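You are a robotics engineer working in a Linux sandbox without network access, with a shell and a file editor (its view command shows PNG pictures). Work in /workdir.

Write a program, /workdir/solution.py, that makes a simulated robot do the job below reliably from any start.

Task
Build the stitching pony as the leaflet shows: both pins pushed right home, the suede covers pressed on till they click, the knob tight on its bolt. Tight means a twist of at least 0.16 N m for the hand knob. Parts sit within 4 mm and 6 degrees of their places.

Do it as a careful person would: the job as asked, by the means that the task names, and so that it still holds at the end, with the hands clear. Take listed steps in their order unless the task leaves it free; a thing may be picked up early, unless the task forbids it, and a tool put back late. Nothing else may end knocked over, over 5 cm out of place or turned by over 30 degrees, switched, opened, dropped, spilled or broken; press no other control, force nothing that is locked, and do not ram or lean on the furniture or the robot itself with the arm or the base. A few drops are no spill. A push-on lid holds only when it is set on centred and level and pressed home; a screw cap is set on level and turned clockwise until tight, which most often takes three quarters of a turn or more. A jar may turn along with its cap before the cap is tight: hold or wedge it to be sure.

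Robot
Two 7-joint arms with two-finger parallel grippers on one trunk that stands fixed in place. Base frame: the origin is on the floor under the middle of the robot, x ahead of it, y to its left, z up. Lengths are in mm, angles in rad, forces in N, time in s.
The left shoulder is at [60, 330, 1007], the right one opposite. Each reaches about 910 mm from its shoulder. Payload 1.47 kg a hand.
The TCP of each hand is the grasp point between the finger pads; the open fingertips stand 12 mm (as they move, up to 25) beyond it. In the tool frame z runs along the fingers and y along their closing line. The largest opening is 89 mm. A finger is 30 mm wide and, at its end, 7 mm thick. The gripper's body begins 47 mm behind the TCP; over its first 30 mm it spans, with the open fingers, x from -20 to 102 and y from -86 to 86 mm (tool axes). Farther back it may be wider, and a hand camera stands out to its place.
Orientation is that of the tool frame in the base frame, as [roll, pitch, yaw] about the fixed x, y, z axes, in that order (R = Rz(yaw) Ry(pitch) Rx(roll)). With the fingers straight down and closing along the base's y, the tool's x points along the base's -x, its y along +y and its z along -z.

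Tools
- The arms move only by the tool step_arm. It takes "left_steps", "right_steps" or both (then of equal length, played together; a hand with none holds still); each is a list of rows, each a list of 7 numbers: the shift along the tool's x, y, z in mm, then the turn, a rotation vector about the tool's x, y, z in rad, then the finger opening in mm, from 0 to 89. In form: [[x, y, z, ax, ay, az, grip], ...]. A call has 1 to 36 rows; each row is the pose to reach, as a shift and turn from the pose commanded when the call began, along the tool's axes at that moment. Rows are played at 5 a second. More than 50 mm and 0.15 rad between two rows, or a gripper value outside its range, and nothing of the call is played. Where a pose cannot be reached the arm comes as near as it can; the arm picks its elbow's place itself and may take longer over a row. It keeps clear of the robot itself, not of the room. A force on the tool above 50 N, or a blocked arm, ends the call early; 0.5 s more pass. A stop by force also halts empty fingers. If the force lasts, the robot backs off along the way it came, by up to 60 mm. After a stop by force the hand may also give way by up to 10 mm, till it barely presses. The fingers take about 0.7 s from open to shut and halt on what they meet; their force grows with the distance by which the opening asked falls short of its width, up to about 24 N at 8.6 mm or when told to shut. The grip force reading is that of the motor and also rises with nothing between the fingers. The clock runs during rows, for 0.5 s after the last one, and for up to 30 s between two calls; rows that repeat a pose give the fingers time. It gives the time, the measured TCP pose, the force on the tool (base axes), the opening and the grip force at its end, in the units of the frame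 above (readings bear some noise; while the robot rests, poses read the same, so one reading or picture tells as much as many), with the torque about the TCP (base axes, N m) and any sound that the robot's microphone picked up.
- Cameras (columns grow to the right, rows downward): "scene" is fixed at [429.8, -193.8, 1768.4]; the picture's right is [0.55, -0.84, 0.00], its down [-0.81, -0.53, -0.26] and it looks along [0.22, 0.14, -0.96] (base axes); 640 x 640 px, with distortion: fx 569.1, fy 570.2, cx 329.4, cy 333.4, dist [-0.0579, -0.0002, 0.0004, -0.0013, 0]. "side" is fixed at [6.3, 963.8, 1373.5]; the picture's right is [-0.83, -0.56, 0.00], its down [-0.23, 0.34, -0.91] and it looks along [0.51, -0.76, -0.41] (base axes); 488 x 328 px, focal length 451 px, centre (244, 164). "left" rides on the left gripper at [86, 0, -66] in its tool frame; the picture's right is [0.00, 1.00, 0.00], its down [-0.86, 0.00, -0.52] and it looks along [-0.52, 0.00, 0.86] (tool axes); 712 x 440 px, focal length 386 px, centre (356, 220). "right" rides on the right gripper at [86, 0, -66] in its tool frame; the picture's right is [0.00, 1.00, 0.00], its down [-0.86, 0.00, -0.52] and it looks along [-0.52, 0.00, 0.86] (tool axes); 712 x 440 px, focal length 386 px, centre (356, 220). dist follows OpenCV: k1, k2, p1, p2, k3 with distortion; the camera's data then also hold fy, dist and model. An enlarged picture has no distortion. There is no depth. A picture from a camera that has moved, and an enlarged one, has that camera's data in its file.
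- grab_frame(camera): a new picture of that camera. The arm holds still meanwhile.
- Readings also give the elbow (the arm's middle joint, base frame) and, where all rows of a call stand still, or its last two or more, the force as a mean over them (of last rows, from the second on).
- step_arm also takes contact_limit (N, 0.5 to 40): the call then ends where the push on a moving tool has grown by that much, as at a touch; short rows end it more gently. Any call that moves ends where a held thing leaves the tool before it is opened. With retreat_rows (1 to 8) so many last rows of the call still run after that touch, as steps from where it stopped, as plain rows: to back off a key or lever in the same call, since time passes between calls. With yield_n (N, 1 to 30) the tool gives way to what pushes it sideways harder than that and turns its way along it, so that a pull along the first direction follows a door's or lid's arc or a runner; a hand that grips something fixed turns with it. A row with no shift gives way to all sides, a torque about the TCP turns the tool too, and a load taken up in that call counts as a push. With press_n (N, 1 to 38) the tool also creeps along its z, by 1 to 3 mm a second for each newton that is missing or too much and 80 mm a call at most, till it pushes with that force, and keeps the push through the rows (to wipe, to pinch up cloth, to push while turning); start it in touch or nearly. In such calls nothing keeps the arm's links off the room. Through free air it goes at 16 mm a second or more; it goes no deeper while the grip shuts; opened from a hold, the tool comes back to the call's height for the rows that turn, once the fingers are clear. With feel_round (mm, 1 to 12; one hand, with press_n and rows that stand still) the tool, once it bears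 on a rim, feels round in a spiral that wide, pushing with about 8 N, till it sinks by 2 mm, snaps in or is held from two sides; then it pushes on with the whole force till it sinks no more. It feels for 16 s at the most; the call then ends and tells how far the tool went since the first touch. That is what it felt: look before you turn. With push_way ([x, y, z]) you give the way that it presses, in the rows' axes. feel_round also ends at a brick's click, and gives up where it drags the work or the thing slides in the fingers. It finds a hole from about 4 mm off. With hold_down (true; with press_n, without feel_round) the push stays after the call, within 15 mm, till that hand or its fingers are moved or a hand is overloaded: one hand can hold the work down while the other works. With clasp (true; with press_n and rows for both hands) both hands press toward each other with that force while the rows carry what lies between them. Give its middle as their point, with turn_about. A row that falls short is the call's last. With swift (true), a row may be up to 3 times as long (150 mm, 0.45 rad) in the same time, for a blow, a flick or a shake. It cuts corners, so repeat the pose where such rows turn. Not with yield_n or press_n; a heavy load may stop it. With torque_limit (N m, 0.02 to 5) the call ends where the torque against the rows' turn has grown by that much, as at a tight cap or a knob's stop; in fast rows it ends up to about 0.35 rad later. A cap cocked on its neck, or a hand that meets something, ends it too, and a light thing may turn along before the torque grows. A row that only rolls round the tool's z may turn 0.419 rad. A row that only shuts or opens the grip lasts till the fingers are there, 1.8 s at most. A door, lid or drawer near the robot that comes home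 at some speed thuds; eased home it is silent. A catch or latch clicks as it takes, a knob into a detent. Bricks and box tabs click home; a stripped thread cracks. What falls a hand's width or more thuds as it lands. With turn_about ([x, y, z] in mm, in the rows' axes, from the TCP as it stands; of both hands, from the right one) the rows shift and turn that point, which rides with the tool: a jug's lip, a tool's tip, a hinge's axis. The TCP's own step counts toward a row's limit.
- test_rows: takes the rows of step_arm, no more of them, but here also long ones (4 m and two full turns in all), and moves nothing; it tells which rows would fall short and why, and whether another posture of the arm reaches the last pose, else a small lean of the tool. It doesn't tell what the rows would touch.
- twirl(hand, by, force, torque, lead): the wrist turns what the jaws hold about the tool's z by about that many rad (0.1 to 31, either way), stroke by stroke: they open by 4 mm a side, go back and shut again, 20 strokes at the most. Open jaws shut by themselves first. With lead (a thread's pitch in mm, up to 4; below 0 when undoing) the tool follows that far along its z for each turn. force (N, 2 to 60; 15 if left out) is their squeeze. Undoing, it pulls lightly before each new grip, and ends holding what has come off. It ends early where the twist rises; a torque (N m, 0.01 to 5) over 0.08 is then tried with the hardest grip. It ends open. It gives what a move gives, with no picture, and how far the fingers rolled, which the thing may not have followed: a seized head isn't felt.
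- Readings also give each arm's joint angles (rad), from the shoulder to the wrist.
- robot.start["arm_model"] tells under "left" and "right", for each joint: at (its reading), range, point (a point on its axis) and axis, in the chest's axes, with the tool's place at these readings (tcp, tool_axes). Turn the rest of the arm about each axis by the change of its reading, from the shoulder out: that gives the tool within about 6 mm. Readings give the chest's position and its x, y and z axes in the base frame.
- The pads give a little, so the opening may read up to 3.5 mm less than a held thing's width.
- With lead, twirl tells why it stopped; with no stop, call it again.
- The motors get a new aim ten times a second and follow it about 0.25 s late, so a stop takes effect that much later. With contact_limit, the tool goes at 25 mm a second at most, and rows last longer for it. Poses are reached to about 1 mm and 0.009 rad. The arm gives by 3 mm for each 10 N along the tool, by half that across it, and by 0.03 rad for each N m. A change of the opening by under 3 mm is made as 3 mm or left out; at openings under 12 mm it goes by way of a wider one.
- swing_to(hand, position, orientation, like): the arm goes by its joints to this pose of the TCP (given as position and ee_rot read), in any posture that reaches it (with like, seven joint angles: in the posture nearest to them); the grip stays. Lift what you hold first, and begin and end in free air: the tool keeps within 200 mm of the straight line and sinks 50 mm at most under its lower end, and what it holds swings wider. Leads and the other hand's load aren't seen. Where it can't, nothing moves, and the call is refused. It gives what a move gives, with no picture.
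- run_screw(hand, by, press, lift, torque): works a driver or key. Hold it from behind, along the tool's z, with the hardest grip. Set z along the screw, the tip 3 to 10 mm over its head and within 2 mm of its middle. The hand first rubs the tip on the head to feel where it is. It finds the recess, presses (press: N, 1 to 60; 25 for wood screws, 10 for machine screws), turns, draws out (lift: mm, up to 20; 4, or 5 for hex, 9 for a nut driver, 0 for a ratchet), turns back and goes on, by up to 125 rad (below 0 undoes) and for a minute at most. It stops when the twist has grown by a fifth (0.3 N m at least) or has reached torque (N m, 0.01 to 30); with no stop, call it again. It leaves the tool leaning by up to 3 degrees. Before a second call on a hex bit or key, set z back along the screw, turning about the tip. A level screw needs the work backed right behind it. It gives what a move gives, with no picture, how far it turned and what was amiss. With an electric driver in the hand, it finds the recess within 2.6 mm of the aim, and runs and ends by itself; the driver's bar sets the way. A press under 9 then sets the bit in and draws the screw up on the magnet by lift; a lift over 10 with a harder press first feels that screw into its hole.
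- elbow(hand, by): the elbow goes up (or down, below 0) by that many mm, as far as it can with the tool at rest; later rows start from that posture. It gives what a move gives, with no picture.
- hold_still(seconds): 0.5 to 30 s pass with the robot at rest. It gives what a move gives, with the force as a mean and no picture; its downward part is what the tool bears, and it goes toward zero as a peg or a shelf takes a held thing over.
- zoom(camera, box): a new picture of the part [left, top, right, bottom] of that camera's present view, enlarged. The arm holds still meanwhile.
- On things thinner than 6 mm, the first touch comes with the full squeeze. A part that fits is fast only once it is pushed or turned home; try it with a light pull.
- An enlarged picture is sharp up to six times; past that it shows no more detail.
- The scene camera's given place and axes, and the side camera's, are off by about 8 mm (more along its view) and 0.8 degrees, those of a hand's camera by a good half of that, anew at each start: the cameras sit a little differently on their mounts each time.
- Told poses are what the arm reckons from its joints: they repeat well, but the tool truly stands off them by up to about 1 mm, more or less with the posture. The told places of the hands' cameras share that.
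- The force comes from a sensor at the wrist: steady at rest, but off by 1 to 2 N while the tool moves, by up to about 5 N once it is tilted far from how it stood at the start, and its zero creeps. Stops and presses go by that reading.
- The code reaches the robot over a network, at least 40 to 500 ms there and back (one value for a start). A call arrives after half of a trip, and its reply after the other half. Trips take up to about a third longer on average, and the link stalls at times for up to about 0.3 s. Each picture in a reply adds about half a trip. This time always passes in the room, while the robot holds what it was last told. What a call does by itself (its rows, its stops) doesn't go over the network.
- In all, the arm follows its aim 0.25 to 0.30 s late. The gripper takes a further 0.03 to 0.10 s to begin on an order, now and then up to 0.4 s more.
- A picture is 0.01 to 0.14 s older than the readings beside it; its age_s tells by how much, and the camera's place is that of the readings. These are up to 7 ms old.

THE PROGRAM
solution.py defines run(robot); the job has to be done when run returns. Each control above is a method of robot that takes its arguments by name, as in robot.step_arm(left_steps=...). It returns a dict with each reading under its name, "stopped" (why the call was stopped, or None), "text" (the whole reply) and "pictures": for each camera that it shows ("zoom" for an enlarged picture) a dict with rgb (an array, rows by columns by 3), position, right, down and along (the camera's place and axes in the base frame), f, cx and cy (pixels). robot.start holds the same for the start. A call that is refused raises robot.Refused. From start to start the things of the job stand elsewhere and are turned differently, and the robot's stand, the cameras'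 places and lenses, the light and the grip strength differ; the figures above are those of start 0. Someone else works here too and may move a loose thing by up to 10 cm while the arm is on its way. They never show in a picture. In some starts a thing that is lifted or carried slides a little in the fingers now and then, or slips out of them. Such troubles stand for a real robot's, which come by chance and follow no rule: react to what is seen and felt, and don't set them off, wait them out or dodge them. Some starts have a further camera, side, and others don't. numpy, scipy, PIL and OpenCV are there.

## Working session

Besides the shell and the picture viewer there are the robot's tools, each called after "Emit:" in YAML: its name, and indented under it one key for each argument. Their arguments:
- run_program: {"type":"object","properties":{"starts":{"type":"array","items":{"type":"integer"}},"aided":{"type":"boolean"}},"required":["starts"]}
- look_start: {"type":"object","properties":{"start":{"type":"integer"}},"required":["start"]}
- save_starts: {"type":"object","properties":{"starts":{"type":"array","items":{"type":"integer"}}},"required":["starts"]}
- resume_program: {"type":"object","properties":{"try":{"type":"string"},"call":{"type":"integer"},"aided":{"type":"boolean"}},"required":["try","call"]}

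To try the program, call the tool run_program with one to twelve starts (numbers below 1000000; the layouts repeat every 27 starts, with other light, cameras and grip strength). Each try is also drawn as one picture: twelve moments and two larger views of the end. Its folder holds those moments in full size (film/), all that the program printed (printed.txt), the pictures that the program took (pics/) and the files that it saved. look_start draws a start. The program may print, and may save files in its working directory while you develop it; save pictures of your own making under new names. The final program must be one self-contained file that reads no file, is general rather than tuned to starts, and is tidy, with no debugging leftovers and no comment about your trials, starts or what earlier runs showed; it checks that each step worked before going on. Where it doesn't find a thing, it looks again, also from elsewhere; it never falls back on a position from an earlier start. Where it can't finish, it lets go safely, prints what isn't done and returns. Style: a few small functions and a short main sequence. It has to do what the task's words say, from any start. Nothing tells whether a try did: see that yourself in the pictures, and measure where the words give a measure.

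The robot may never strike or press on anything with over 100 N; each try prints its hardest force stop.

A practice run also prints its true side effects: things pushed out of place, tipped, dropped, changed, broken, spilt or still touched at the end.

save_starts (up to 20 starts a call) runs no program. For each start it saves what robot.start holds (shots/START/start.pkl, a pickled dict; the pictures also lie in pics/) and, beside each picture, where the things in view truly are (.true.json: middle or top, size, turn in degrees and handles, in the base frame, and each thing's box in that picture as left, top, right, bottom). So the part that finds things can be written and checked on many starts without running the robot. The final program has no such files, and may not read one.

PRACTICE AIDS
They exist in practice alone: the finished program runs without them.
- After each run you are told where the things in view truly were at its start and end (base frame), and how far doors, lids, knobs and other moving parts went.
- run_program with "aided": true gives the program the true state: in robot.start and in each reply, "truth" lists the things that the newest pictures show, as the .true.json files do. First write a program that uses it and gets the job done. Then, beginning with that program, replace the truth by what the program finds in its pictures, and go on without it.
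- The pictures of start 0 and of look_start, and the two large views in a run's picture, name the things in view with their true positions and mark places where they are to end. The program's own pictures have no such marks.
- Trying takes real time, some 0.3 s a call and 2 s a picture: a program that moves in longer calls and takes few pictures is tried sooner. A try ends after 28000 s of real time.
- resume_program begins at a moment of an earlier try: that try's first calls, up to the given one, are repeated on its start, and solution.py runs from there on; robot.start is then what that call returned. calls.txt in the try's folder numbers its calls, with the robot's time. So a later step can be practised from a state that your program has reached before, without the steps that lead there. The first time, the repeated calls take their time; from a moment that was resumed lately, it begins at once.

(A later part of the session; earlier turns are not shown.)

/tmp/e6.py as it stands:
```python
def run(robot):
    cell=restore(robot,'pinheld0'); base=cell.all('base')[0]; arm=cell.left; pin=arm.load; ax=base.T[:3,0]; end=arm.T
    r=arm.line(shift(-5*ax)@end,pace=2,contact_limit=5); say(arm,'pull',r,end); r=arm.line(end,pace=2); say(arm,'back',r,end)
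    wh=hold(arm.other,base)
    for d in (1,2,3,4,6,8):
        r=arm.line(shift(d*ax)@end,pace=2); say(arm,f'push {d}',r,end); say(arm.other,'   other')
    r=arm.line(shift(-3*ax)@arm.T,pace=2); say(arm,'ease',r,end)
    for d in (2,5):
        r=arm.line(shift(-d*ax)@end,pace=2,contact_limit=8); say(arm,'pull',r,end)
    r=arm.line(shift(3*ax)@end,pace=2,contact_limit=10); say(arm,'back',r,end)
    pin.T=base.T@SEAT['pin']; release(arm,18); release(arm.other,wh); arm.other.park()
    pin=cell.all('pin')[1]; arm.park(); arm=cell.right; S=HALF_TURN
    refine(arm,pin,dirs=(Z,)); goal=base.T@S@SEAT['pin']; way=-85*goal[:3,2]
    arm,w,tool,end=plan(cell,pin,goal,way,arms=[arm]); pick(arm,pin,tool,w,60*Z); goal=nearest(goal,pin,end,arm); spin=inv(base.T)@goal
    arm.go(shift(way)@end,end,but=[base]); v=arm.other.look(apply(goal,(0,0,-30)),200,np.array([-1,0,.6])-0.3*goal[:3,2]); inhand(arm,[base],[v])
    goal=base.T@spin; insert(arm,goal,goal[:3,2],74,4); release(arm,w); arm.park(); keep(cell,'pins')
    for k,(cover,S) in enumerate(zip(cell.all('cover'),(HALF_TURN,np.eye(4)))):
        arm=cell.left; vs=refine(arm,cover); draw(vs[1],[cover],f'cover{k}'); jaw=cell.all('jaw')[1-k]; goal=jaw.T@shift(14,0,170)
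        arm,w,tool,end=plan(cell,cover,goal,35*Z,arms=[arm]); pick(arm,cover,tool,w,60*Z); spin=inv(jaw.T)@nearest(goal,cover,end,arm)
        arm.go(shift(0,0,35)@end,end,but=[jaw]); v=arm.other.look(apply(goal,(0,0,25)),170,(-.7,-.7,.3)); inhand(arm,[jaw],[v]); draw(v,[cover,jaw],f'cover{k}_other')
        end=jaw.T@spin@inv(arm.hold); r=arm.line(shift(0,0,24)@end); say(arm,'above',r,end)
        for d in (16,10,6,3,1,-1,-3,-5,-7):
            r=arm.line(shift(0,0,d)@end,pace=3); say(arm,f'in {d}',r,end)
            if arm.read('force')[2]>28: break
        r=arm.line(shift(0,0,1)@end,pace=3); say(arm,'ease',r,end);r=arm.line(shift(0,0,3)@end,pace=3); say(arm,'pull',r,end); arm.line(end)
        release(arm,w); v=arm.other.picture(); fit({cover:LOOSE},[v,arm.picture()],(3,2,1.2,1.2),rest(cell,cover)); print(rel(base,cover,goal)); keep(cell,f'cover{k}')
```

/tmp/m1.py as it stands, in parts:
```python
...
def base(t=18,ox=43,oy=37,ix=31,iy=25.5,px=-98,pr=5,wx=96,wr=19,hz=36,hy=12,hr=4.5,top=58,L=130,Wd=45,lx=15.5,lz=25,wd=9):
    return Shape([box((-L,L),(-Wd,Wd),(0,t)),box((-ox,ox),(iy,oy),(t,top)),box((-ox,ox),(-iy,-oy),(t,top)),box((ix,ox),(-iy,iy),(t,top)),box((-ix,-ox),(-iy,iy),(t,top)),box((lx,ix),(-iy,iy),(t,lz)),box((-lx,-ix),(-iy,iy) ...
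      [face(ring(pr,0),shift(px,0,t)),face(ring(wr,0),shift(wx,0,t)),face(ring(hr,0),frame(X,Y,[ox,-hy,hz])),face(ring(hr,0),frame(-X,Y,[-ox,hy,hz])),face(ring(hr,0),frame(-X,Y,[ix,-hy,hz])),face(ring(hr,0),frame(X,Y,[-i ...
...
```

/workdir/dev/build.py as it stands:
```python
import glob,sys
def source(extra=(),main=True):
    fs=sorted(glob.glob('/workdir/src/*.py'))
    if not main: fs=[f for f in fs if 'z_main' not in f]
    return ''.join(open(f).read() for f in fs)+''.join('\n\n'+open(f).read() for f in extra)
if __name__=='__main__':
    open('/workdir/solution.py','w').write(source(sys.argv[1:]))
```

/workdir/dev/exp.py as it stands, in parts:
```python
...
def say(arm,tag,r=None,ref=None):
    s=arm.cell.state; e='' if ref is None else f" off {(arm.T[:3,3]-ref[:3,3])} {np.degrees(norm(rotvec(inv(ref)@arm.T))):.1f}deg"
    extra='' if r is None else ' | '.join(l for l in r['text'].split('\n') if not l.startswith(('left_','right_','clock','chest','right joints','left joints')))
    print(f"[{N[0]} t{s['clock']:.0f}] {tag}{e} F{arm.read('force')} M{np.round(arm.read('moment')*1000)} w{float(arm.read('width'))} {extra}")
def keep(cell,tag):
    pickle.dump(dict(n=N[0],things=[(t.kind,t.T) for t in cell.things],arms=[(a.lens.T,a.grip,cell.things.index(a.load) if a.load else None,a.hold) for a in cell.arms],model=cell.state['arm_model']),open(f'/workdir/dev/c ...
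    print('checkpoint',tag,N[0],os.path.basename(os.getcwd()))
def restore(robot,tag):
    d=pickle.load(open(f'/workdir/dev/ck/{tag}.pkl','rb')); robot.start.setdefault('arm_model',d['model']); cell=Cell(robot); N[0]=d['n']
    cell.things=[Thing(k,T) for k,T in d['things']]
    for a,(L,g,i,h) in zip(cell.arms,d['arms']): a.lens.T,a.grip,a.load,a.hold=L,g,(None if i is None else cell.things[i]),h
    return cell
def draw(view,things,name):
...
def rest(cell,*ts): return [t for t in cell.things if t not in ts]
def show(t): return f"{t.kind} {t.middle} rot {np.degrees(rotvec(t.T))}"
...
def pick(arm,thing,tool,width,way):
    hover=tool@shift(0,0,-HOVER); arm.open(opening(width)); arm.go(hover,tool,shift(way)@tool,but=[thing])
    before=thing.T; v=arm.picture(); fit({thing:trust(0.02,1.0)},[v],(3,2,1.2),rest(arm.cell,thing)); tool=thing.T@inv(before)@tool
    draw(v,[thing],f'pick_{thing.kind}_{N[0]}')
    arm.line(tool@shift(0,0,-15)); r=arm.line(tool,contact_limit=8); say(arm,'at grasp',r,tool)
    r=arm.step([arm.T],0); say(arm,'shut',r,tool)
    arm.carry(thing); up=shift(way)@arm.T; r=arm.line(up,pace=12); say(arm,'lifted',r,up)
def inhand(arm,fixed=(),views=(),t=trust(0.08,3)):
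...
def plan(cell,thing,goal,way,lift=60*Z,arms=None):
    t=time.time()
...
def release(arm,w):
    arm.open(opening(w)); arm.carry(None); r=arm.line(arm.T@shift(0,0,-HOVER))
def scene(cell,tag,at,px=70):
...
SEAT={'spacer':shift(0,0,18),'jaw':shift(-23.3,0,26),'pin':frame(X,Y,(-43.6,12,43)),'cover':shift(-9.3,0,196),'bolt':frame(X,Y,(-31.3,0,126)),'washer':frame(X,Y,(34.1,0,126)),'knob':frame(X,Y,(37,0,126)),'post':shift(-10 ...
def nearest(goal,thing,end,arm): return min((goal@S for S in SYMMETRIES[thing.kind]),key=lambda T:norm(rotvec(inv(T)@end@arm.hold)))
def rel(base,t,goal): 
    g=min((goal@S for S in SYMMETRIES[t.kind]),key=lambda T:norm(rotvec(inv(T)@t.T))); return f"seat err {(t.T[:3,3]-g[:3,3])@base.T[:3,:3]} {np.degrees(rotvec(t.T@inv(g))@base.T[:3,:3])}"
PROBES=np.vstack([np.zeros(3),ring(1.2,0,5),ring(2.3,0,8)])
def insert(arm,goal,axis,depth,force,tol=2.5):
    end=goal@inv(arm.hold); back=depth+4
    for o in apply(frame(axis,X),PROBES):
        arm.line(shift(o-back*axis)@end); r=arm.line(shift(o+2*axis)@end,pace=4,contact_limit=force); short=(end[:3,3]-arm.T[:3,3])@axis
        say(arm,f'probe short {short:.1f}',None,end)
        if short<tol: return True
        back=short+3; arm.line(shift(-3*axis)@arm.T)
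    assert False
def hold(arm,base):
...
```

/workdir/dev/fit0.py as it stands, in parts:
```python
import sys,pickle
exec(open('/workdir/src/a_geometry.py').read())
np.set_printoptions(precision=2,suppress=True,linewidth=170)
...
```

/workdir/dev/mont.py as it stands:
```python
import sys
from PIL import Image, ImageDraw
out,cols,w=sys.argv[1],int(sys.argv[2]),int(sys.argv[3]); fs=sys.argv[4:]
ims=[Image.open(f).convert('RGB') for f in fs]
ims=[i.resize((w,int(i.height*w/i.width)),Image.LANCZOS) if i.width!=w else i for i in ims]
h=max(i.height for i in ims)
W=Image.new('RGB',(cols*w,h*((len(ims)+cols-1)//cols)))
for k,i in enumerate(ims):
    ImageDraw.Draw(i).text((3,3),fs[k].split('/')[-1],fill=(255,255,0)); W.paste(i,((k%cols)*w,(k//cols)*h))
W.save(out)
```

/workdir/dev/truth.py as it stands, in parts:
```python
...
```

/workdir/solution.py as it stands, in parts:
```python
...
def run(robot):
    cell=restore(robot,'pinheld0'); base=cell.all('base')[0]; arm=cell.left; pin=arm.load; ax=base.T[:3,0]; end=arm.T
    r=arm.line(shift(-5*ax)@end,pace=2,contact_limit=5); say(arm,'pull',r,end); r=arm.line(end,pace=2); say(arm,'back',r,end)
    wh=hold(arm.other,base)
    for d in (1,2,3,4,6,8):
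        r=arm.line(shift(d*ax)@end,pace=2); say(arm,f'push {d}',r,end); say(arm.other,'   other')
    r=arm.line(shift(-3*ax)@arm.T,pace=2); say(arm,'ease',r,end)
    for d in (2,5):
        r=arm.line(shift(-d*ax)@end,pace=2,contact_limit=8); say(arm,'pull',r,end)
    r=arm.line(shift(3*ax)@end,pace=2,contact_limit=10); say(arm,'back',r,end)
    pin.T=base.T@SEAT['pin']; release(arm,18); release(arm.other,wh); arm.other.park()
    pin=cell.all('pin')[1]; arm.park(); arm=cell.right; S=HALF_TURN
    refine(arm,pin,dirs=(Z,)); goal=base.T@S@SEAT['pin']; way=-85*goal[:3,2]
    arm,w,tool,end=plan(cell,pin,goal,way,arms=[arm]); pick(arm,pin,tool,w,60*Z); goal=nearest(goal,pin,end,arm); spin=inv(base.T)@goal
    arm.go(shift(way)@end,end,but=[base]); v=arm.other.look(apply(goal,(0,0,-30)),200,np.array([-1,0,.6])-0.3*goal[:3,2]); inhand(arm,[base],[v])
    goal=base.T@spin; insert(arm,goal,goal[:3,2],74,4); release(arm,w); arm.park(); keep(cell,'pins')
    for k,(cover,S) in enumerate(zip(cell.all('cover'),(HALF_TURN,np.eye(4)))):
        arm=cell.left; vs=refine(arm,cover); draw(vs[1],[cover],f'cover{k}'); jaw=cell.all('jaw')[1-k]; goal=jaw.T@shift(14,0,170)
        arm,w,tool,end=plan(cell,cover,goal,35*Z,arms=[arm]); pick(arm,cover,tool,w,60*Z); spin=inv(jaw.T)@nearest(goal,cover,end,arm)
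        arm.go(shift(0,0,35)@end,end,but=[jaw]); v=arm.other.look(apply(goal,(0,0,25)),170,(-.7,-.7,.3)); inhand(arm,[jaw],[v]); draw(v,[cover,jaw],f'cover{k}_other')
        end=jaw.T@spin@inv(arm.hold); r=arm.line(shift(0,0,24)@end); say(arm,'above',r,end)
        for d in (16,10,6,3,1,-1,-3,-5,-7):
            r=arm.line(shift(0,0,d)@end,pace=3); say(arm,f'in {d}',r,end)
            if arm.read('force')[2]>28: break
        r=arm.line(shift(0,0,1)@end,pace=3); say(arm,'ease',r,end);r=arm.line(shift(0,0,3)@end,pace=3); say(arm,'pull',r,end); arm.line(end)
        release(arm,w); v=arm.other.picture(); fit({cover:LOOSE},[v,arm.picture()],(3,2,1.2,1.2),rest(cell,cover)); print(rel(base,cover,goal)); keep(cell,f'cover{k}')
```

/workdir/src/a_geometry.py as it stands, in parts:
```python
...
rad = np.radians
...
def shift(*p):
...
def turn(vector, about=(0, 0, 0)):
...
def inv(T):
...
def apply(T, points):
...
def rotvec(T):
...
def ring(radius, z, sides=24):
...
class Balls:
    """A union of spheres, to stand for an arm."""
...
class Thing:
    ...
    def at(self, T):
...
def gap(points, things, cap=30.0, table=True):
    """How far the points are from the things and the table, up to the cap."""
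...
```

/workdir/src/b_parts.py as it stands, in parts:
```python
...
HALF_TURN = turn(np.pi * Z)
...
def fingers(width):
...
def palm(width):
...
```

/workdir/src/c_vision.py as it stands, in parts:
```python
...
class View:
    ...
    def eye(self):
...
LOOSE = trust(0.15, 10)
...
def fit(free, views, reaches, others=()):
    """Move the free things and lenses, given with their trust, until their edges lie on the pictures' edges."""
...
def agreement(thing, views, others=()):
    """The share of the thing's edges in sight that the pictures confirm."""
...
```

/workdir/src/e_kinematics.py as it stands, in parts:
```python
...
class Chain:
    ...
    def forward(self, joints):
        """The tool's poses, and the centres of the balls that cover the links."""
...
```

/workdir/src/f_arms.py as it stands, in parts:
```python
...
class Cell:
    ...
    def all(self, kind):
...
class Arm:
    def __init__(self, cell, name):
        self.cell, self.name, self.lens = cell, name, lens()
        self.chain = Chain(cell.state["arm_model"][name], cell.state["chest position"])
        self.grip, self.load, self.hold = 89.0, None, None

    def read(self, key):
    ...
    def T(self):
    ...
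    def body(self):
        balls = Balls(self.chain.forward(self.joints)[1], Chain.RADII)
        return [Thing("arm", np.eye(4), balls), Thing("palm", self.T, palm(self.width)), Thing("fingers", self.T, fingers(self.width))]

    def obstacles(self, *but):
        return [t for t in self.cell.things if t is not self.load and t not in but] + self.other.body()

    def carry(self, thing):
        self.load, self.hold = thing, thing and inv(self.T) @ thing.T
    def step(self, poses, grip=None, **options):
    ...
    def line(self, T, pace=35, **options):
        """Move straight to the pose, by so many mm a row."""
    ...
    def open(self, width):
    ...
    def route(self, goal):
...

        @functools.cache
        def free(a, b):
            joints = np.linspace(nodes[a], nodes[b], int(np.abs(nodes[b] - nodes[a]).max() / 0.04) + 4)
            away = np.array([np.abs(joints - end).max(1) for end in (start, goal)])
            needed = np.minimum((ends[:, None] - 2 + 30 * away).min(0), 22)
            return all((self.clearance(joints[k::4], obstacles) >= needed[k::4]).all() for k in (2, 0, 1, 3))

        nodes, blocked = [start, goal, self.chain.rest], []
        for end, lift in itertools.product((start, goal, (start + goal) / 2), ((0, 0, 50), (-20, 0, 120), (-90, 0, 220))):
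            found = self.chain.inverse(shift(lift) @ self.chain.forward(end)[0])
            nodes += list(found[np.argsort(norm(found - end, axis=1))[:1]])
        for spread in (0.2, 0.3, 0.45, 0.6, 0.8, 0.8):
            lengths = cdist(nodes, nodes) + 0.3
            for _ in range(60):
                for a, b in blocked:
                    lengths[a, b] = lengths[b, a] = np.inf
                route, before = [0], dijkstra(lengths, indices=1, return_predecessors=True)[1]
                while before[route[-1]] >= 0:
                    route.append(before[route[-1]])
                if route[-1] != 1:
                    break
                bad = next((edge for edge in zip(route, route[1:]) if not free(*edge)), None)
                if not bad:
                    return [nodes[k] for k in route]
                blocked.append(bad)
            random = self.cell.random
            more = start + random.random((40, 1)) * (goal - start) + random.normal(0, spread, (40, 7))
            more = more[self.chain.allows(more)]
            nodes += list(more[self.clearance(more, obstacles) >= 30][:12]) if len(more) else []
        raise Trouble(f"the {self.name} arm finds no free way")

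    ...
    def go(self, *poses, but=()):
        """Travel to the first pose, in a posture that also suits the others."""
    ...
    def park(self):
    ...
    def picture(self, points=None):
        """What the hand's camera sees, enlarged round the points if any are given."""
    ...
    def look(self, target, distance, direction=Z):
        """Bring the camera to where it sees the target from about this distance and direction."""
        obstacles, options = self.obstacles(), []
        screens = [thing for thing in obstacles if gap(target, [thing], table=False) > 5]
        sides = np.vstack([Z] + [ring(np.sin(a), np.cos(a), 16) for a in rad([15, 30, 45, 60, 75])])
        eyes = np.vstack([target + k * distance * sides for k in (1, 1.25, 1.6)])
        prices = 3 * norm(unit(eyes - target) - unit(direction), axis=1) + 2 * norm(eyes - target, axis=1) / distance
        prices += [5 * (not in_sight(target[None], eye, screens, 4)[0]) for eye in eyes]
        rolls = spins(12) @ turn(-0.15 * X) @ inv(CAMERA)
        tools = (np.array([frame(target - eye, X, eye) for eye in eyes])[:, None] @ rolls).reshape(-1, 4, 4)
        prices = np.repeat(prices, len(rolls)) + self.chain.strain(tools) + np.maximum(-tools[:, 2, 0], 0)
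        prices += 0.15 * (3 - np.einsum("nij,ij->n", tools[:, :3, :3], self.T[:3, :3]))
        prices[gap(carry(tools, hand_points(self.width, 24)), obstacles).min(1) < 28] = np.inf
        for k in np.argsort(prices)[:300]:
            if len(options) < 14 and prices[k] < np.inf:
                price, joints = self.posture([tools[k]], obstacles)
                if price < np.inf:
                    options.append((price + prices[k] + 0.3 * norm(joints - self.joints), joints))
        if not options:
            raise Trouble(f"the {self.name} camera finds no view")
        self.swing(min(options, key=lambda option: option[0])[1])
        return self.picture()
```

View /tmp/a.png

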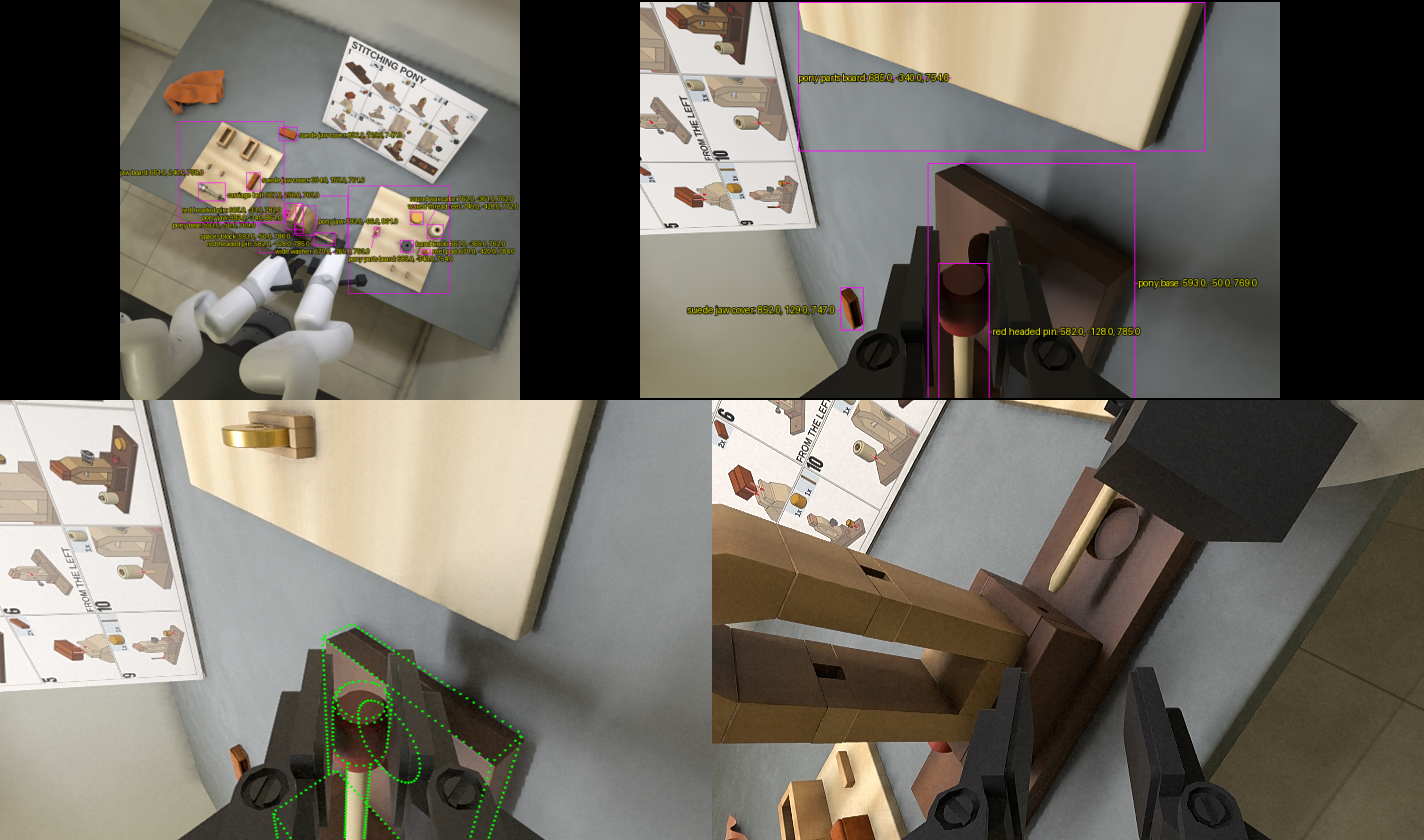

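```bash
cd /workdir
python3 - <<'EOF'
p='/workdir/src/f_arms.py'; s=open(p).read()
s=s.replace("self.grip, self.load, self.hold = 89.0, None, None","self.grip, self.load, self.hold, self.claim = 89.0, None, None, []")
s=s.replace('''        balls = Balls(self.chain.forward(self.joints)[1], Chain.RADII)
        return [Thing("arm", np.eye(4), balls), Thing("palm", self.T, palm(self.width)), Thing("fingers", self.T, fingers(self.width))]
''','''        balls = Balls(self.chain.forward(self.joints)[1], Chain.RADII)
        return [Thing("arm", np.eye(4), balls), Thing("palm", self.T, palm(self.width)), Thing("fingers", self.T, fingers(self.width))]

    def reserve(self, *poses):
        """Keep the other arm out of the room that this one needs to go to these poses."""
        self.claim = [part.at(shift(T[:3, 3] - self.T[:3, 3]) @ part.T) for T in poses for part in self.body()]
''')
s=s.replace("+ self.other.body()\n\n    def carry","+ self.other.body() + self.other.claim\n\n    def carry")
s=s.replace("screens = [thing for thing in obstacles if gap(target, [thing], table=False) > 5]","screens = [t for t in obstacles if t not in self.other.claim and gap(target, [t], table=False) > 5]")
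open(p,'w').write(s)
p='/workdir/dev/exp.py'; s=open(p).read()
s=s.replace("say(arm,f'probe short {short:.1f}',None,end)","say(arm,f'probe short {short:.1f} {str(r[\"stopped\"])[30:60]}',None,end)").replace("ring(1.2,0,5),ring(2.3,0,8)","ring(1.2,0,5)")
s=s.replace("arm.carry(None); r=","arm.carry(None); arm.reserve(); r=")
s=s.replace("""    print(f"[{N[0]} t""","""    extra=extra.split('; the commanded')[0].replace('the force on the tool changed by as much as was asked','CONTACT')\n    print(f"[{N[0]} t""")
s=s.replace("; say(arm,'at grasp',r,tool)","").replace("; say(arm,'lifted',r,up)","")
open(p,'w').write(s)
s=open('/tmp/e6.py').read()
i=s.index("    r=arm.line(shift(-5*ax)"); j=s.index("    pin.T=base.T@SEAT['pin']")
s=s[:i]+'''    wh=hold(arm.other,base)
    r=arm.step([arm.T]*20,press_n=30,push_way=(ax@arm.T[:3,:3]).tolist()); say(arm,'press',r,end)
    r=arm.line(shift(-4*ax)@end,pace=2); say(arm,'pull',r,end); r=arm.line(shift(3*ax)@end,pace=2,contact_limit=4); say(arm,'back',r,end)
'''+s[j:]
s=s.replace("arm.go(shift(way)@end,end,but=[base]);","arm.go(shift(way)@end,end,but=[base]); arm.reserve(end,shift(way/2)@end);").replace("arm.go(shift(0,0,35)@end,end,but=[jaw]);","arm.go(shift(0,0,35)@end,end,but=[jaw]); arm.reserve(end);")
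open('/tmp/e6.py','w').write(s)
EOF
python3 dev/build.py dev/exp.py /tmp/e6.py
```

```text
(no output)
```

Emit:
resume_program:
  try: "015_start17"
  call: 134

```text
start 17: the program crashed; ended at 299 s after 30 calls; force stops 0; side effects: none; picture: runs/017_start17/film.png
truly, at the start (base frame, mm): pony base middle [715.0, -50.0, 769.0], turned -90.0 degrees; spacer block middle [812.0, -106.0, 768.0], turned -56.0 degrees; pony jaw middle [750.0, 296.0, 844.0], turned -94.0 degrees; red headed pin middle [640.0, 290.0, 765.0], turned 174.0 degrees; pony jaw middle [695.0, 243.0, 844.0], turned 125.0 degrees; red headed pin middle [590.0, -383.0, 765.0], turned 178.0 degrees; carriage bolt middle [567.0, 256.0, 765.0], turned 54.0 degrees; wide washer middle [670.0, -265.0, 763.0], turned -180.0 degrees; reel post middle [670.0, -420.0, 784.0], turned 90.0 degrees; waxed thread reel middle [745.0, -428.0, 772.0], turned -49.0 degrees; round wax cake middle [762.0, -361.0, 762.0], turned 178.0 degrees; suede jaw cover middle [852.0, 129.0, 747.0], turned -179.0 degrees; suede jaw cover middle [654.0, 155.0, 761.0], turned -94.0 degrees; hand knob middle [667.0, -365.0, 762.0], turned 173.0 degrees; jaw board middle [661.0, 240.0, 758.0], turned -94.0 degrees
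truly, at the end (base frame, mm): pony base middle [594.0, -54.0, 769.0], turned -90.0 degrees; spacer block middle [594.0, -54.0, 786.0], turned -90.0 degrees; pony jaw middle [594.0, -38.0, 861.0], turned -90.0 degrees; red headed pin middle [605.0, -37.0, 782.0], turned -180.0 degrees; pony jaw middle [594.0, -70.0, 861.0], turned 90.0 degrees; red headed pin middle [582.0, -70.0, 782.0], turned 1.0 degrees; carriage bolt middle [567.0, 256.0, 765.0], turned 154.0 degrees; wide washer middle [670.0, -265.0, 763.0], turned -3.0 degrees; reel post middle [669.0, -420.0, 784.0], turned 90.0 degrees; waxed thread reel middle [744.0, -428.0, 772.0], turned -49.0 degrees; round wax cake middle [761.0, -361.0, 762.0], turned 178.0 degrees; suede jaw cover middle [852.0, 129.0, 747.0], turned -179.0 degrees; suede jaw cover middle [654.0, 155.0, 761.0], turned -94.0 degrees; hand knob middle [666.0, -365.0, 762.0], turned 173.0 degrees; pony parts board middle [684.0, -340.0, 754.0], turned -90.0 degrees; jaw board middle [661.0, 240.0, 758.0], turned -94.0 degrees
hold 5.788079728875104 75.5 [ 0.   1.  -0.3]
[138 t238] holding off [-0.2 -0.6  0.4] 0.1deg F[-1.  -0.7  3.1] M[  30.   30. -280.] w75.9 
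[139 t243] press off [  8.9 -26.   -0.6] 2.3deg F[-1.7 29.2  4.7] M[ 480.   70. -380.] w17.8 
[140 t247] pull off [ -1.5 -12.4  -1.1] 0.8deg F[ 8.   8.7 -1.5] M[420. -50. 230.] w17.5 
[141 t248] back off [-2.7 -8.1 -0.7] 0.6deg F[ 6.5  3.1 -1.3] M[300. -40. 240.] w17.5 
  refine pin [ 589.9 -382.2  764.7] rot [-66.8 -66.7 -70.8] 0.79
plan pin right 5.1 18 pick z [-0.0, 0.06, -1.0] put z [0.77, 0.0, -0.64] 1.4 s
[155 t276] shut off [-0.7 -0.3 -0.3] 0.5deg F[ 0.4 -0.1  0.8] M[20. 30.  0.] w17.5 
  in hand moved [-0.7  1.  -0. ] [-0.7 -0.  -2.7] 0.55
[162 t296] probe short -1.2  off [ 0.2  1.2 -0.4] 0.1deg F[ 0.2 -2.1  0.5] M[40. 70.  0.] w17.5 
Traceback (most recent call last):
  File "solution.py", line 945, in run
    goal=base.T@spin; insert(arm,goal,goal[:3,2],74,4); release(arm,w); arm.park(); keep(cell,'pins')
                                                                        ~~~~~~~~^^
  File "solution.py", line 724, in park
    self.swing(self.chain.rest)
    ~~~~~~~~~~^^^^^^^^^^^^^^^^^
  File "solution.py", line 713, in swing
    self.follow(self.route(goal))
                ~~~~~~~~~~^^^^^^
  File "solution.py", line 696, in route
    raise Trouble(f"the {self.name} arm finds no free way")
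<run_path>.Trouble: the right arm finds no free way
```

```bash
cd /workdir/runs/017*; head -22 printed.txt | cut -c1-150
```

```text
hold 5.788079728875104 75.5 [ 0.   1.  -0.3]
[138 t238] holding off [-0.2 -0.6  0.4] 0.1deg F[-1.  -0.7  3.1] M[  30.   30. -280.] w75.9 
[139 t243] press off [  8.9 -26.   -0.6] 2.3deg F[-1.7 29.2  4.7] M[ 480.   70. -380.] w17.8 
[140 t247] pull off [ -1.5 -12.4  -1.1] 0.8deg F[ 8.   8.7 -1.5] M[420. -50. 230.] w17.5 
[141 t248] back off [-2.7 -8.1 -0.7] 0.6deg F[ 6.5  3.1 -1.3] M[300. -40. 240.] w17.5 
  refine pin [ 589.9 -382.2  764.7] rot [-66.8 -66.7 -70.8] 0.79
plan pin right 5.1 18 pick z [-0.0, 0.06, -1.0] put z [0.77, 0.0, -0.64] 1.4 s
[155 t276] shut off [-0.7 -0.3 -0.3] 0.5deg F[ 0.4 -0.1  0.8] M[20. 30.  0.] w17.5 
  in hand moved [-0.7  1.  -0. ] [-0.7 -0.  -2.7] 0.55
[162 t296] probe short -1.2  off [ 0.2  1.2 -0.4] 0.1deg F[ 0.2 -2.1  0.5] M[40. 70.  0.] w17.5 
Traceback (most recent call last):
  File "solution.py", line 945, in run
    goal=base.T@spin; insert(arm,goal,goal[:3,2],74,4); release(arm,w); arm.park(); keep(cell,'pins')
                                                                        ~~~~~~~~^^
  File "solution.py", line 724, in park
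    self.swing(self.chain.rest)
    ~~~~~~~~~~^^^^^^^^^^^^^^^^^
  File "solution.py", line 713, in swing
```

```bash
cd /workdir; tail -3 runs/017*/calls.txt
python3 - <<'EOF'
p='/workdir/src/f_arms.py'; s=open(p).read()
s=s.replace("""        def free(a, b):""","""        def free(a, b, room):""").replace("needed = np.minimum((ends[:, None] - 2 + 30 * away).min(0), 22)","needed = np.minimum((ends[:, None] - 2 + 1.3 * room * away).min(0), room)")
s=s.replace("nodes, blocked = [start, goal, self.chain.rest], []","nodes, blocked = [start, goal, self.chain.rest], collections.defaultdict(list)")
s=s.replace("for spread in (0.2, 0.3, 0.45, 0.6, 0.8, 0.8):","for spread, room in ((0.2, 22), (0.3, 22), (0.45, 22), (0.6, 22), (0.3, 12), (0.8, 12), (0.8, 12)):")
s=s.replace("for a, b in blocked:","for a, b in blocked[room]:").replace("free(*edge))","free(*edge, room))").replace("blocked.append(bad)","blocked[room].append(bad)")
open(p,'w').write(s)
p='/workdir/src/a_geometry.py'; s=open(p).read()
open(p,'w').write("import collections\n"+s)
s=open('/tmp/e6.py').read()
j=s.index("    for k,(cover,S)")
s='''def run(robot):
    cell=restore(robot,'pinheld0'); N[0]=164; base=cell.all('base')[0]; cell.left.carry(None); cell.left.grip=89.; cell.right.grip=31.
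    base.T=shift(594,-54,740)@turn(rad(-90)*Z); cell.all('spacer')[0].T=base.T@SEAT['spacer']
    for k,S in enumerate((np.eye(4),HALF_TURN)): cell.all('pin')[k].T=base.T@S@SEAT['pin']; cell.all('jaw')[k].T=base.T@S@SEAT['jaw']
    cell.left.park(); cell.right.park()
'''+s[j:]+'''
    arm=cell.left; bolt=cell.all('bolt')[0]; arm.other.park()
    vs=[arm.look(apply(bolt.T,(0,0,10)),130,d) for d in ((0,-.5,1),(-.7,-.5,1))]; T0=bolt.T; res=[]
    for a in range(0,90,15):
        bolt.T=T0@turn(rad(a)*Z); fit({bolt:LOOSE},vs,(4,3,2,1.2,1.2),rest(cell,bolt)); res.append((agreement(bolt,vs),bolt.T)); print(a,round(res[-1][0],3),round(np.degrees(rotvec(inv(T0)@bolt.T))[2],1))
    bolt.T=max(res,key=lambda r:r[0])[1]; draw(vs[0],[bolt],'bolt0'); draw(vs[1],[bolt],'bolt1')
    goal=base.T@SEAT['bolt']; way=-95*goal[:3,2]
    arm,w,tool,end=plan(cell,bolt,goal,way,arms=[arm]); pick(arm,bolt,tool,w,60*Z); goal=nearest(goal,bolt,end,arm); spin=inv(base.T)@goal
    arm.go(shift(way)@end,end,but=[base]); arm.reserve(end,shift(way/2)@end); v=arm.other.look(apply(goal,(0,0,-45)),170,np.array([-1,0,.4])); inhand(arm,[base],[v]); draw(v,[bolt,base],f'bolt_other'); keep(cell,'boltheld')
    goal=base.T@spin; end=goal@inv(arm.hold); r=arm.line(shift(-90*goal[:3,2])@end); say(arm,'before',r,end)
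    for d in (75,60,40,20,14,10,5,2,-1):
        r=arm.line(shift(-d*goal[:3,2])@end,pace=4,contact_limit=4); say(arm,f'in {d}',r,end)
        if r['stopped']: break
    v=arm.other.picture(); inhand(arm,[base],[v]); draw(v,[bolt,base],f'bolt_in');print(rel(base,bolt,base.T@spin),show(base)); keep(cell,f'boltin')
'''
open('/tmp/e7.py','w').write(s)
EOF
python3 dev/build.py dev/exp.py /tmp/e7.py
```

```text
162 296.4 s step_arm
163 297.4 s step_arm
164 298.5 s step_arm
```

Emit:
resume_program:
  try: "017_start17"
  call: 164

```text
start 17: the program crashed; ended at 317 s after 6 calls; force stops 0; side effects: none; picture: runs/018_start17/film.png
truly, at the start (base frame, mm): pony base middle [715.0, -50.0, 769.0], turned -90.0 degrees; spacer block middle [812.0, -106.0, 768.0], turned -56.0 degrees; pony jaw middle [750.0, 296.0, 844.0], turned -94.0 degrees; red headed pin middle [640.0, 290.0, 765.0], turned 174.0 degrees; pony jaw middle [695.0, 243.0, 844.0], turned 125.0 degrees; red headed pin middle [590.0, -383.0, 765.0], turned 178.0 degrees; carriage bolt middle [567.0, 256.0, 765.0], turned 54.0 degrees; wide washer middle [670.0, -265.0, 763.0], turned -180.0 degrees; reel post middle [670.0, -420.0, 784.0], turned 90.0 degrees; waxed thread reel middle [745.0, -428.0, 772.0], turned -49.0 degrees; round wax cake middle [762.0, -361.0, 762.0], turned 178.0 degrees; suede jaw cover middle [852.0, 129.0, 747.0], turned -179.0 degrees; suede jaw cover middle [654.0, 155.0, 761.0], turned -94.0 degrees; hand knob middle [667.0, -365.0, 762.0], turned 173.0 degrees; jaw board middle [661.0, 240.0, 758.0], turned -94.0 degrees
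truly, at the end (base frame, mm): pony base middle [594.0, -54.0, 769.0], turned -90.0 degrees; spacer block middle [594.0, -54.0, 786.0], turned -90.0 degrees; pony jaw middle [594.0, -38.0, 861.0], turned -90.0 degrees; red headed pin middle [605.0, -37.0, 782.0], turned -180.0 degrees; pony jaw middle [594.0, -70.0, 861.0], turned 90.0 degrees; red headed pin middle [582.0, -70.0, 782.0], turned 1.0 degrees; carriage bolt middle [567.0, 256.0, 765.0], turned 154.0 degrees; wide washer middle [670.0, -265.0, 763.0], turned -3.0 degrees; reel post middle [669.0, -420.0, 784.0], turned 90.0 degrees; waxed thread reel middle [744.0, -428.0, 772.0], turned -49.0 degrees; round wax cake middle [761.0, -361.0, 762.0], turned 178.0 degrees; suede jaw cover middle [852.0, 129.0, 747.0], turned -179.0 degrees; suede jaw cover middle [654.0, 155.0, 761.0], turned -94.0 degrees; hand knob middle [666.0, -365.0, 762.0], turned 173.0 degrees; jaw board middle [661.0, 240.0, 758.0], turned -94.0 degrees; flannel middle [846.0, 495.0, 761.0], its own corners [[867.0, 485.0, 741.0], [771.0, 518.0, 741.0], [902.0, 423.0, 769.0], [976.0, 439.0, 745.0]], 25% lying open
  refine cover [852.1 129.8 746.7] rot [-125.9   -1.5 -128.1] 0.88
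Traceback (most recent call last):
  File "solution.py", line 943, in run
    arm,w,tool,end=plan(cell,cover,goal,35*Z,arms=[arm]); pick(arm,cover,tool,w,60*Z); spin=inv(jaw.T)@nearest(goal,cover,end,arm)
                   ~~~~^^^^^^^^^^^^^^^^^^^^^^^^^^^^^^^^^
  File "solution.py", line 910, in plan
    price,(a,b),w,tool,end=r
    ^^^^^^^^^^^^^^^^^^^^^^
TypeError: cannot unpack non-iterable NoneType object
```

```bash
cd /workdir/runs/018*; head -36 printed.txt | cut -c1-150; ls *.png
```

```text
  refine cover [852.1 129.8 746.7] rot [-125.9   -1.5 -128.1] 0.88
Traceback (most recent call last):
  File "solution.py", line 943, in run
    arm,w,tool,end=plan(cell,cover,goal,35*Z,arms=[arm]); pick(arm,cover,tool,w,60*Z); spin=inv(jaw.T)@nearest(goal,cover,end,arm)
                   ~~~~^^^^^^^^^^^^^^^^^^^^^^^^^^^^^^^^^
  File "solution.py", line 910, in plan
    price,(a,b),w,tool,end=r
    ^^^^^^^^^^^^^^^^^^^^^^
TypeError: cannot unpack non-iterable NoneType object
cover0.png
film.png
```

```bash
cd /workdir; sed -i "s/for k,(cover,S) in enumerate(zip(cell.all('cover'),(HALF_TURN,np.eye(4)))):/for k,cover in [(1,cell.all('cover')[1])]:/" /tmp/e7.py; python3 dev/build.py dev/exp.py /tmp/e7.py
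```

```text
(no output)
```

Emit:
resume_program:
  try: "017_start17"
  call: 164

```text
start 17: the program crashed; ended at 378 s after 41 calls; force stops 0; side effects: none; picture: runs/019_start17/film.png
truly, at the start (base frame, mm): pony base middle [715.0, -50.0, 769.0], turned -90.0 degrees; spacer block middle [812.0, -106.0, 768.0], turned -56.0 degrees; pony jaw middle [750.0, 296.0, 844.0], turned -94.0 degrees; red headed pin middle [640.0, 290.0, 765.0], turned 174.0 degrees; pony jaw middle [695.0, 243.0, 844.0], turned 125.0 degrees; red headed pin middle [590.0, -383.0, 765.0], turned 178.0 degrees; carriage bolt middle [567.0, 256.0, 765.0], turned 54.0 degrees; wide washer middle [670.0, -265.0, 763.0], turned -180.0 degrees; reel post middle [670.0, -420.0, 784.0], turned 90.0 degrees; waxed thread reel middle [745.0, -428.0, 772.0], turned -49.0 degrees; round wax cake middle [762.0, -361.0, 762.0], turned 178.0 degrees; suede jaw cover middle [852.0, 129.0, 747.0], turned -179.0 degrees; suede jaw cover middle [654.0, 155.0, 761.0], turned -94.0 degrees; hand knob middle [667.0, -365.0, 762.0], turned 173.0 degrees; jaw board middle [661.0, 240.0, 758.0], turned -94.0 degrees
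truly, at the end (base frame, mm): pony base middle [594.0, -54.0, 769.0], turned -90.0 degrees; spacer block middle [594.0, -54.0, 786.0], turned -90.0 degrees; pony jaw middle [594.0, -38.0, 861.0], turned -90.0 degrees; red headed pin middle [606.0, -37.0, 782.0], turned -180.0 degrees; pony jaw middle [594.0, -70.0, 861.0], turned 90.0 degrees; red headed pin middle [582.0, -70.0, 782.0], turned 1.0 degrees; carriage bolt middle [567.0, 256.0, 765.0], turned -133.0 degrees; wide washer middle [670.0, -265.0, 763.0], turned -3.0 degrees; reel post middle [669.0, -420.0, 784.0], turned 90.0 degrees; waxed thread reel middle [744.0, -428.0, 772.0], turned -49.0 degrees; round wax cake middle [761.0, -361.0, 762.0], turned 178.0 degrees; suede jaw cover middle [852.0, 129.0, 747.0], turned -179.0 degrees; suede jaw cover middle [594.0, -45.0, 949.0], turned -90.0 degrees; hand knob middle [666.0, -365.0, 762.0], turned 173.0 degrees; jaw board middle [661.0, 240.0, 758.0], turned -94.0 degrees; flannel middle [846.0, 495.0, 761.0], its own corners [[867.0, 485.0, 741.0], [771.0, 518.0, 741.0], [902.0, 423.0, 769.0], [976.0, 439.0, 745.0]], 25% lying open
  refine cover [654.7 155.5 759.8] rot [ -0.5  -1.4 -94.6] 0.93
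plan cover left 2.7 54.5 pick z [0.01, -0.02, -1.0] put z [0.0, -0.0, -1.0] 3.2 s
[176 t328] shut off [0.1 0.5 0.1] 0.2deg F[0.  0.2 0.6] M[-10.   0. -10.] w54.9 
  in hand moved [ 0.1 -0.9  2.3] [8.9 0.3 0.2] 0.84
[183 t346] above off [ 0.   0.8 24.9] 0.2deg F[0.2 0.2 0.7] M[  0.  40. -10.] w54.9 
[184 t348] in 16 off [-0.9 -2.3 15.4] 0.2deg F[0.2 0.3 0.7] M[  0. -10.  20.] w54.9 
[185 t349] in 10 off [ 0.2 -0.1 11.2] 0.3deg F[-0.2 -0.2  3.1] M[60. 20.  0.] w54.9 
[186 t350] in 6 off [0.2 0.6 7.6] 0.1deg F[-0.3  0.   4.3] M[130. -80.  60.] w54.9 
[187 t351] in 3 off [0.2 0.9 2.5] 0.4deg F[0.2 1.4 6. ] M[340. -30. 150.] w54.9 
[188 t352] in 1 off [0.3 0.2 1.9] 0.4deg F[-0.3  1.4  8.1] M[340.  10. -70.] w54.9 
[189 t353] in -1 off [ 0.3 -0.8  1.8] 0.2deg F[0.  1.6 9.6] M[350.  80.  80.] w54.9 
[190 t354] in -3 off [ 0.  -1.6  1.2] 0.5deg F[ 0.3  1.  15.1] M[280.  20. -20.] w54.9 
[191 t355] in -5 off [ 0.2 -1.6  0.8] 0.7deg F[-1.1  0.1 20.9] M[220. 120. -10.] w54.9 
[192 t357] in -7 off [ 0.3 -1.8 -0.1] 0.4deg F[-1.  -0.8 28.6] M[ 60. 170. -10.] w54.9 heard: snap
[193 t357] ease off [ 0.  -0.4 -0.2] 0.5deg F[ 0.5 -1.9 27.1] M[-60. 100. -10.] w54.9 
[194 t358] pull off [ 0.1 -0.5 -0.2] 0.3deg F[ 1.1 -3.  22.9] M[-350.  -60.   10.] w54.9 
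seat err [-2.   0.5 -0.3] [-0.3  1.3  0.5]
checkpoint cover1 199 019_start17
0 0.887 0.1
15 0.872 5.0
30 0.81 26.7
45 0.805 45.2
60 0.815 60.9
75 0.858 84.5
Traceback (most recent call last):
  File "solution.py", line 958, in run
    arm,w,tool,end=plan(cell,bolt,goal,way,arms=[arm]); pick(arm,bolt,tool,w,60*Z); goal=nearest(goal,bolt,end,arm); spin=inv(base.T)@goal
                   ~~~~^^^^^^^^^^^^^^^^^^^^^^^^^^^^^^^
  File "solution.py", line 910, in plan
    price,(a,b),w,tool,end=r
    ^^^^^^^^^^^^^^^^^^^^^^
TypeError: cannot unpack non-iterable NoneType object
```

```bash
cd /workdir/runs/019*; head -22 printed.txt | cut -c1-150; python3 /workdir/dev/mont.py /tmp/a.png 3 520 cover1_other.png hand_cover*.png bolt0.png bolt1.png bolt_other.png hand_bolt*.png bolt_in.png
```

```text
  refine cover [654.7 155.5 759.8] rot [ -0.5  -1.4 -94.6] 0.93
plan cover left 2.7 54.5 pick z [0.01, -0.02, -1.0] put z [0.0, -0.0, -1.0] 3.2 s
[176 t328] shut off [0.1 0.5 0.1] 0.2deg F[0.  0.2 0.6] M[-10.   0. -10.] w54.9 
  in hand moved [ 0.1 -0.9  2.3] [8.9 0.3 0.2] 0.84
[183 t346] above off [ 0.   0.8 24.9] 0.2deg F[0.2 0.2 0.7] M[  0.  40. -10.] w54.9 
[184 t348] in 16 off [-0.9 -2.3 15.4] 0.2deg F[0.2 0.3 0.7] M[  0. -10.  20.] w54.9 
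[185 t349] in 10 off [ 0.2 -0.1 11.2] 0.3deg F[-0.2 -0.2  3.1] M[60. 20.  0.] w54.9 
[186 t350] in 6 off [0.2 0.6 7.6] 0.1deg F[-0.3  0.   4.3] M[130. -80.  60.] w54.9 
[187 t351] in 3 off [0.2 0.9 2.5] 0.4deg F[0.2 1.4 6. ] M[340. -30. 150.] w54.9 
[188 t352] in 1 off [0.3 0.2 1.9] 0.4deg F[-0.3  1.4  8.1] M[340.  10. -70.] w54.9 
[189 t353] in -1 off [ 0.3 -0.8  1.8] 0.2deg F[0.  1.6 9.6] M[350.  80.  80.] w54.9 
[190 t354] in -3 off [ 0.  -1.6  1.2] 0.5deg F[ 0.3  1.  15.1] M[280.  20. -20.] w54.9 
[191 t355] in -5 off [ 0.2 -1.6  0.8] 0.7deg F[-1.1  0.1 20.9] M[220. 120. -10.] w54.9 
[192 t357] in -7 off [ 0.3 -1.8 -0.1] 0.4deg F[-1.  -0.8 28.6] M[ 60. 170. -10.] w54.9 heard: snap
[193 t357] ease off [ 0.  -0.4 -0.2] 0.5deg F[ 0.5 -1.9 27.1] M[-60. 100. -10.] w54.9 
[194 t358] pull off [ 0.1 -0.5 -0.2] 0.3deg F[ 1.1 -3.  22.9] M[-350.  -60.   10.] w54.9 
seat err [-2.   0.5 -0.3] [-0.3  1.3  0.5]
checkpoint cover1 199 019_start17
0 0.887 0.1
15 0.872 5.0
30 0.81 26.7
45 0.805 45.2Traceback (most recent call last):
  File "/workdir/dev/mont.py", line 4, in <module>
    ims=[Image.open(f).convert('RGB') for f in fs]
         ~~~~~~~~~~^^^
    fp = builtins.open(filename, "rb")
FileNotFoundError: [Errno 2] No such file or directory: 'bolt_other.png'
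```

View /tmp/a.png

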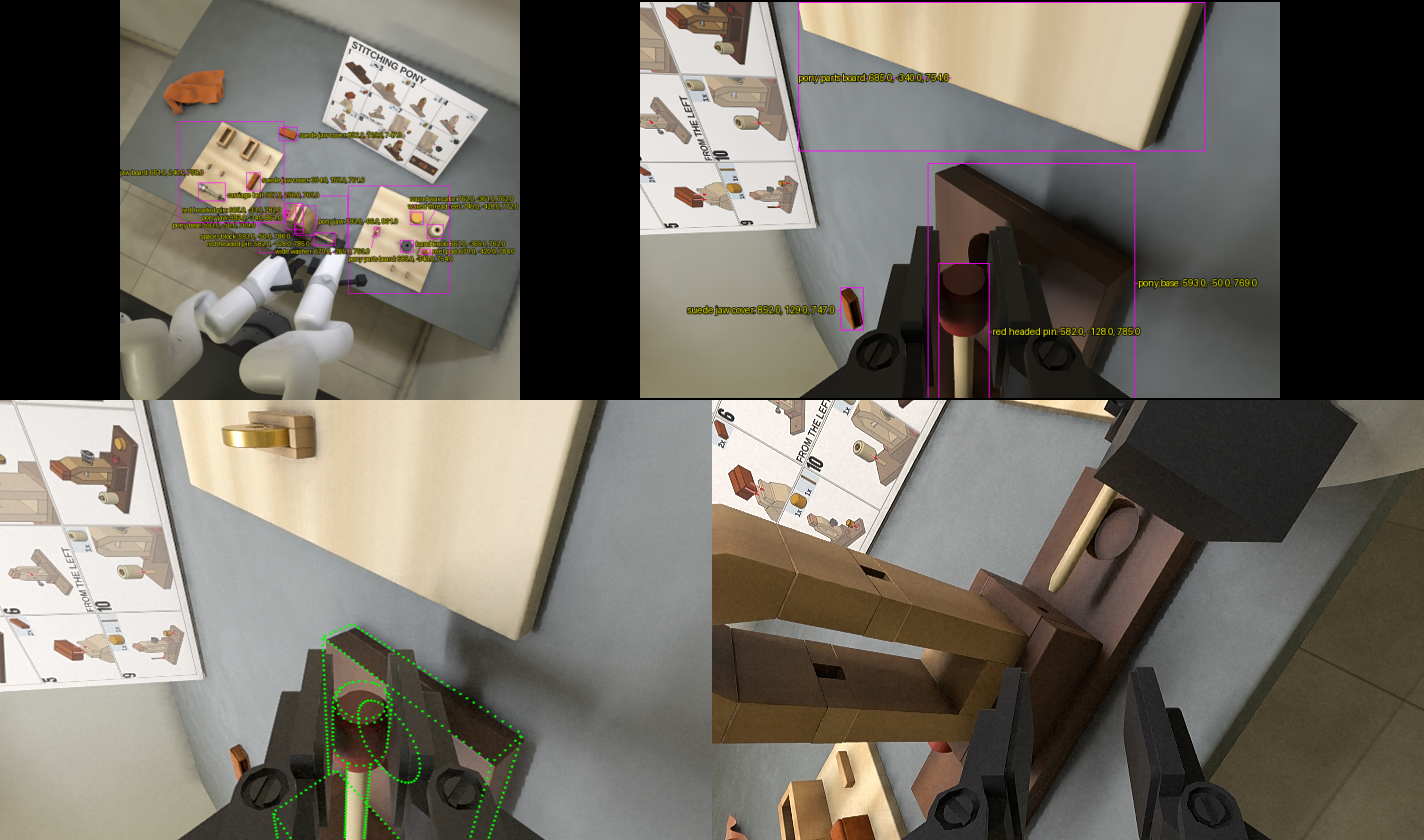

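```bash
cd /workdir/runs/019*; python3 /workdir/dev/mont.py /tmp/a.png 2 600 cover1_other.png hand_cover*.png bolt0.png bolt1.png
```

```text
(no output)
```

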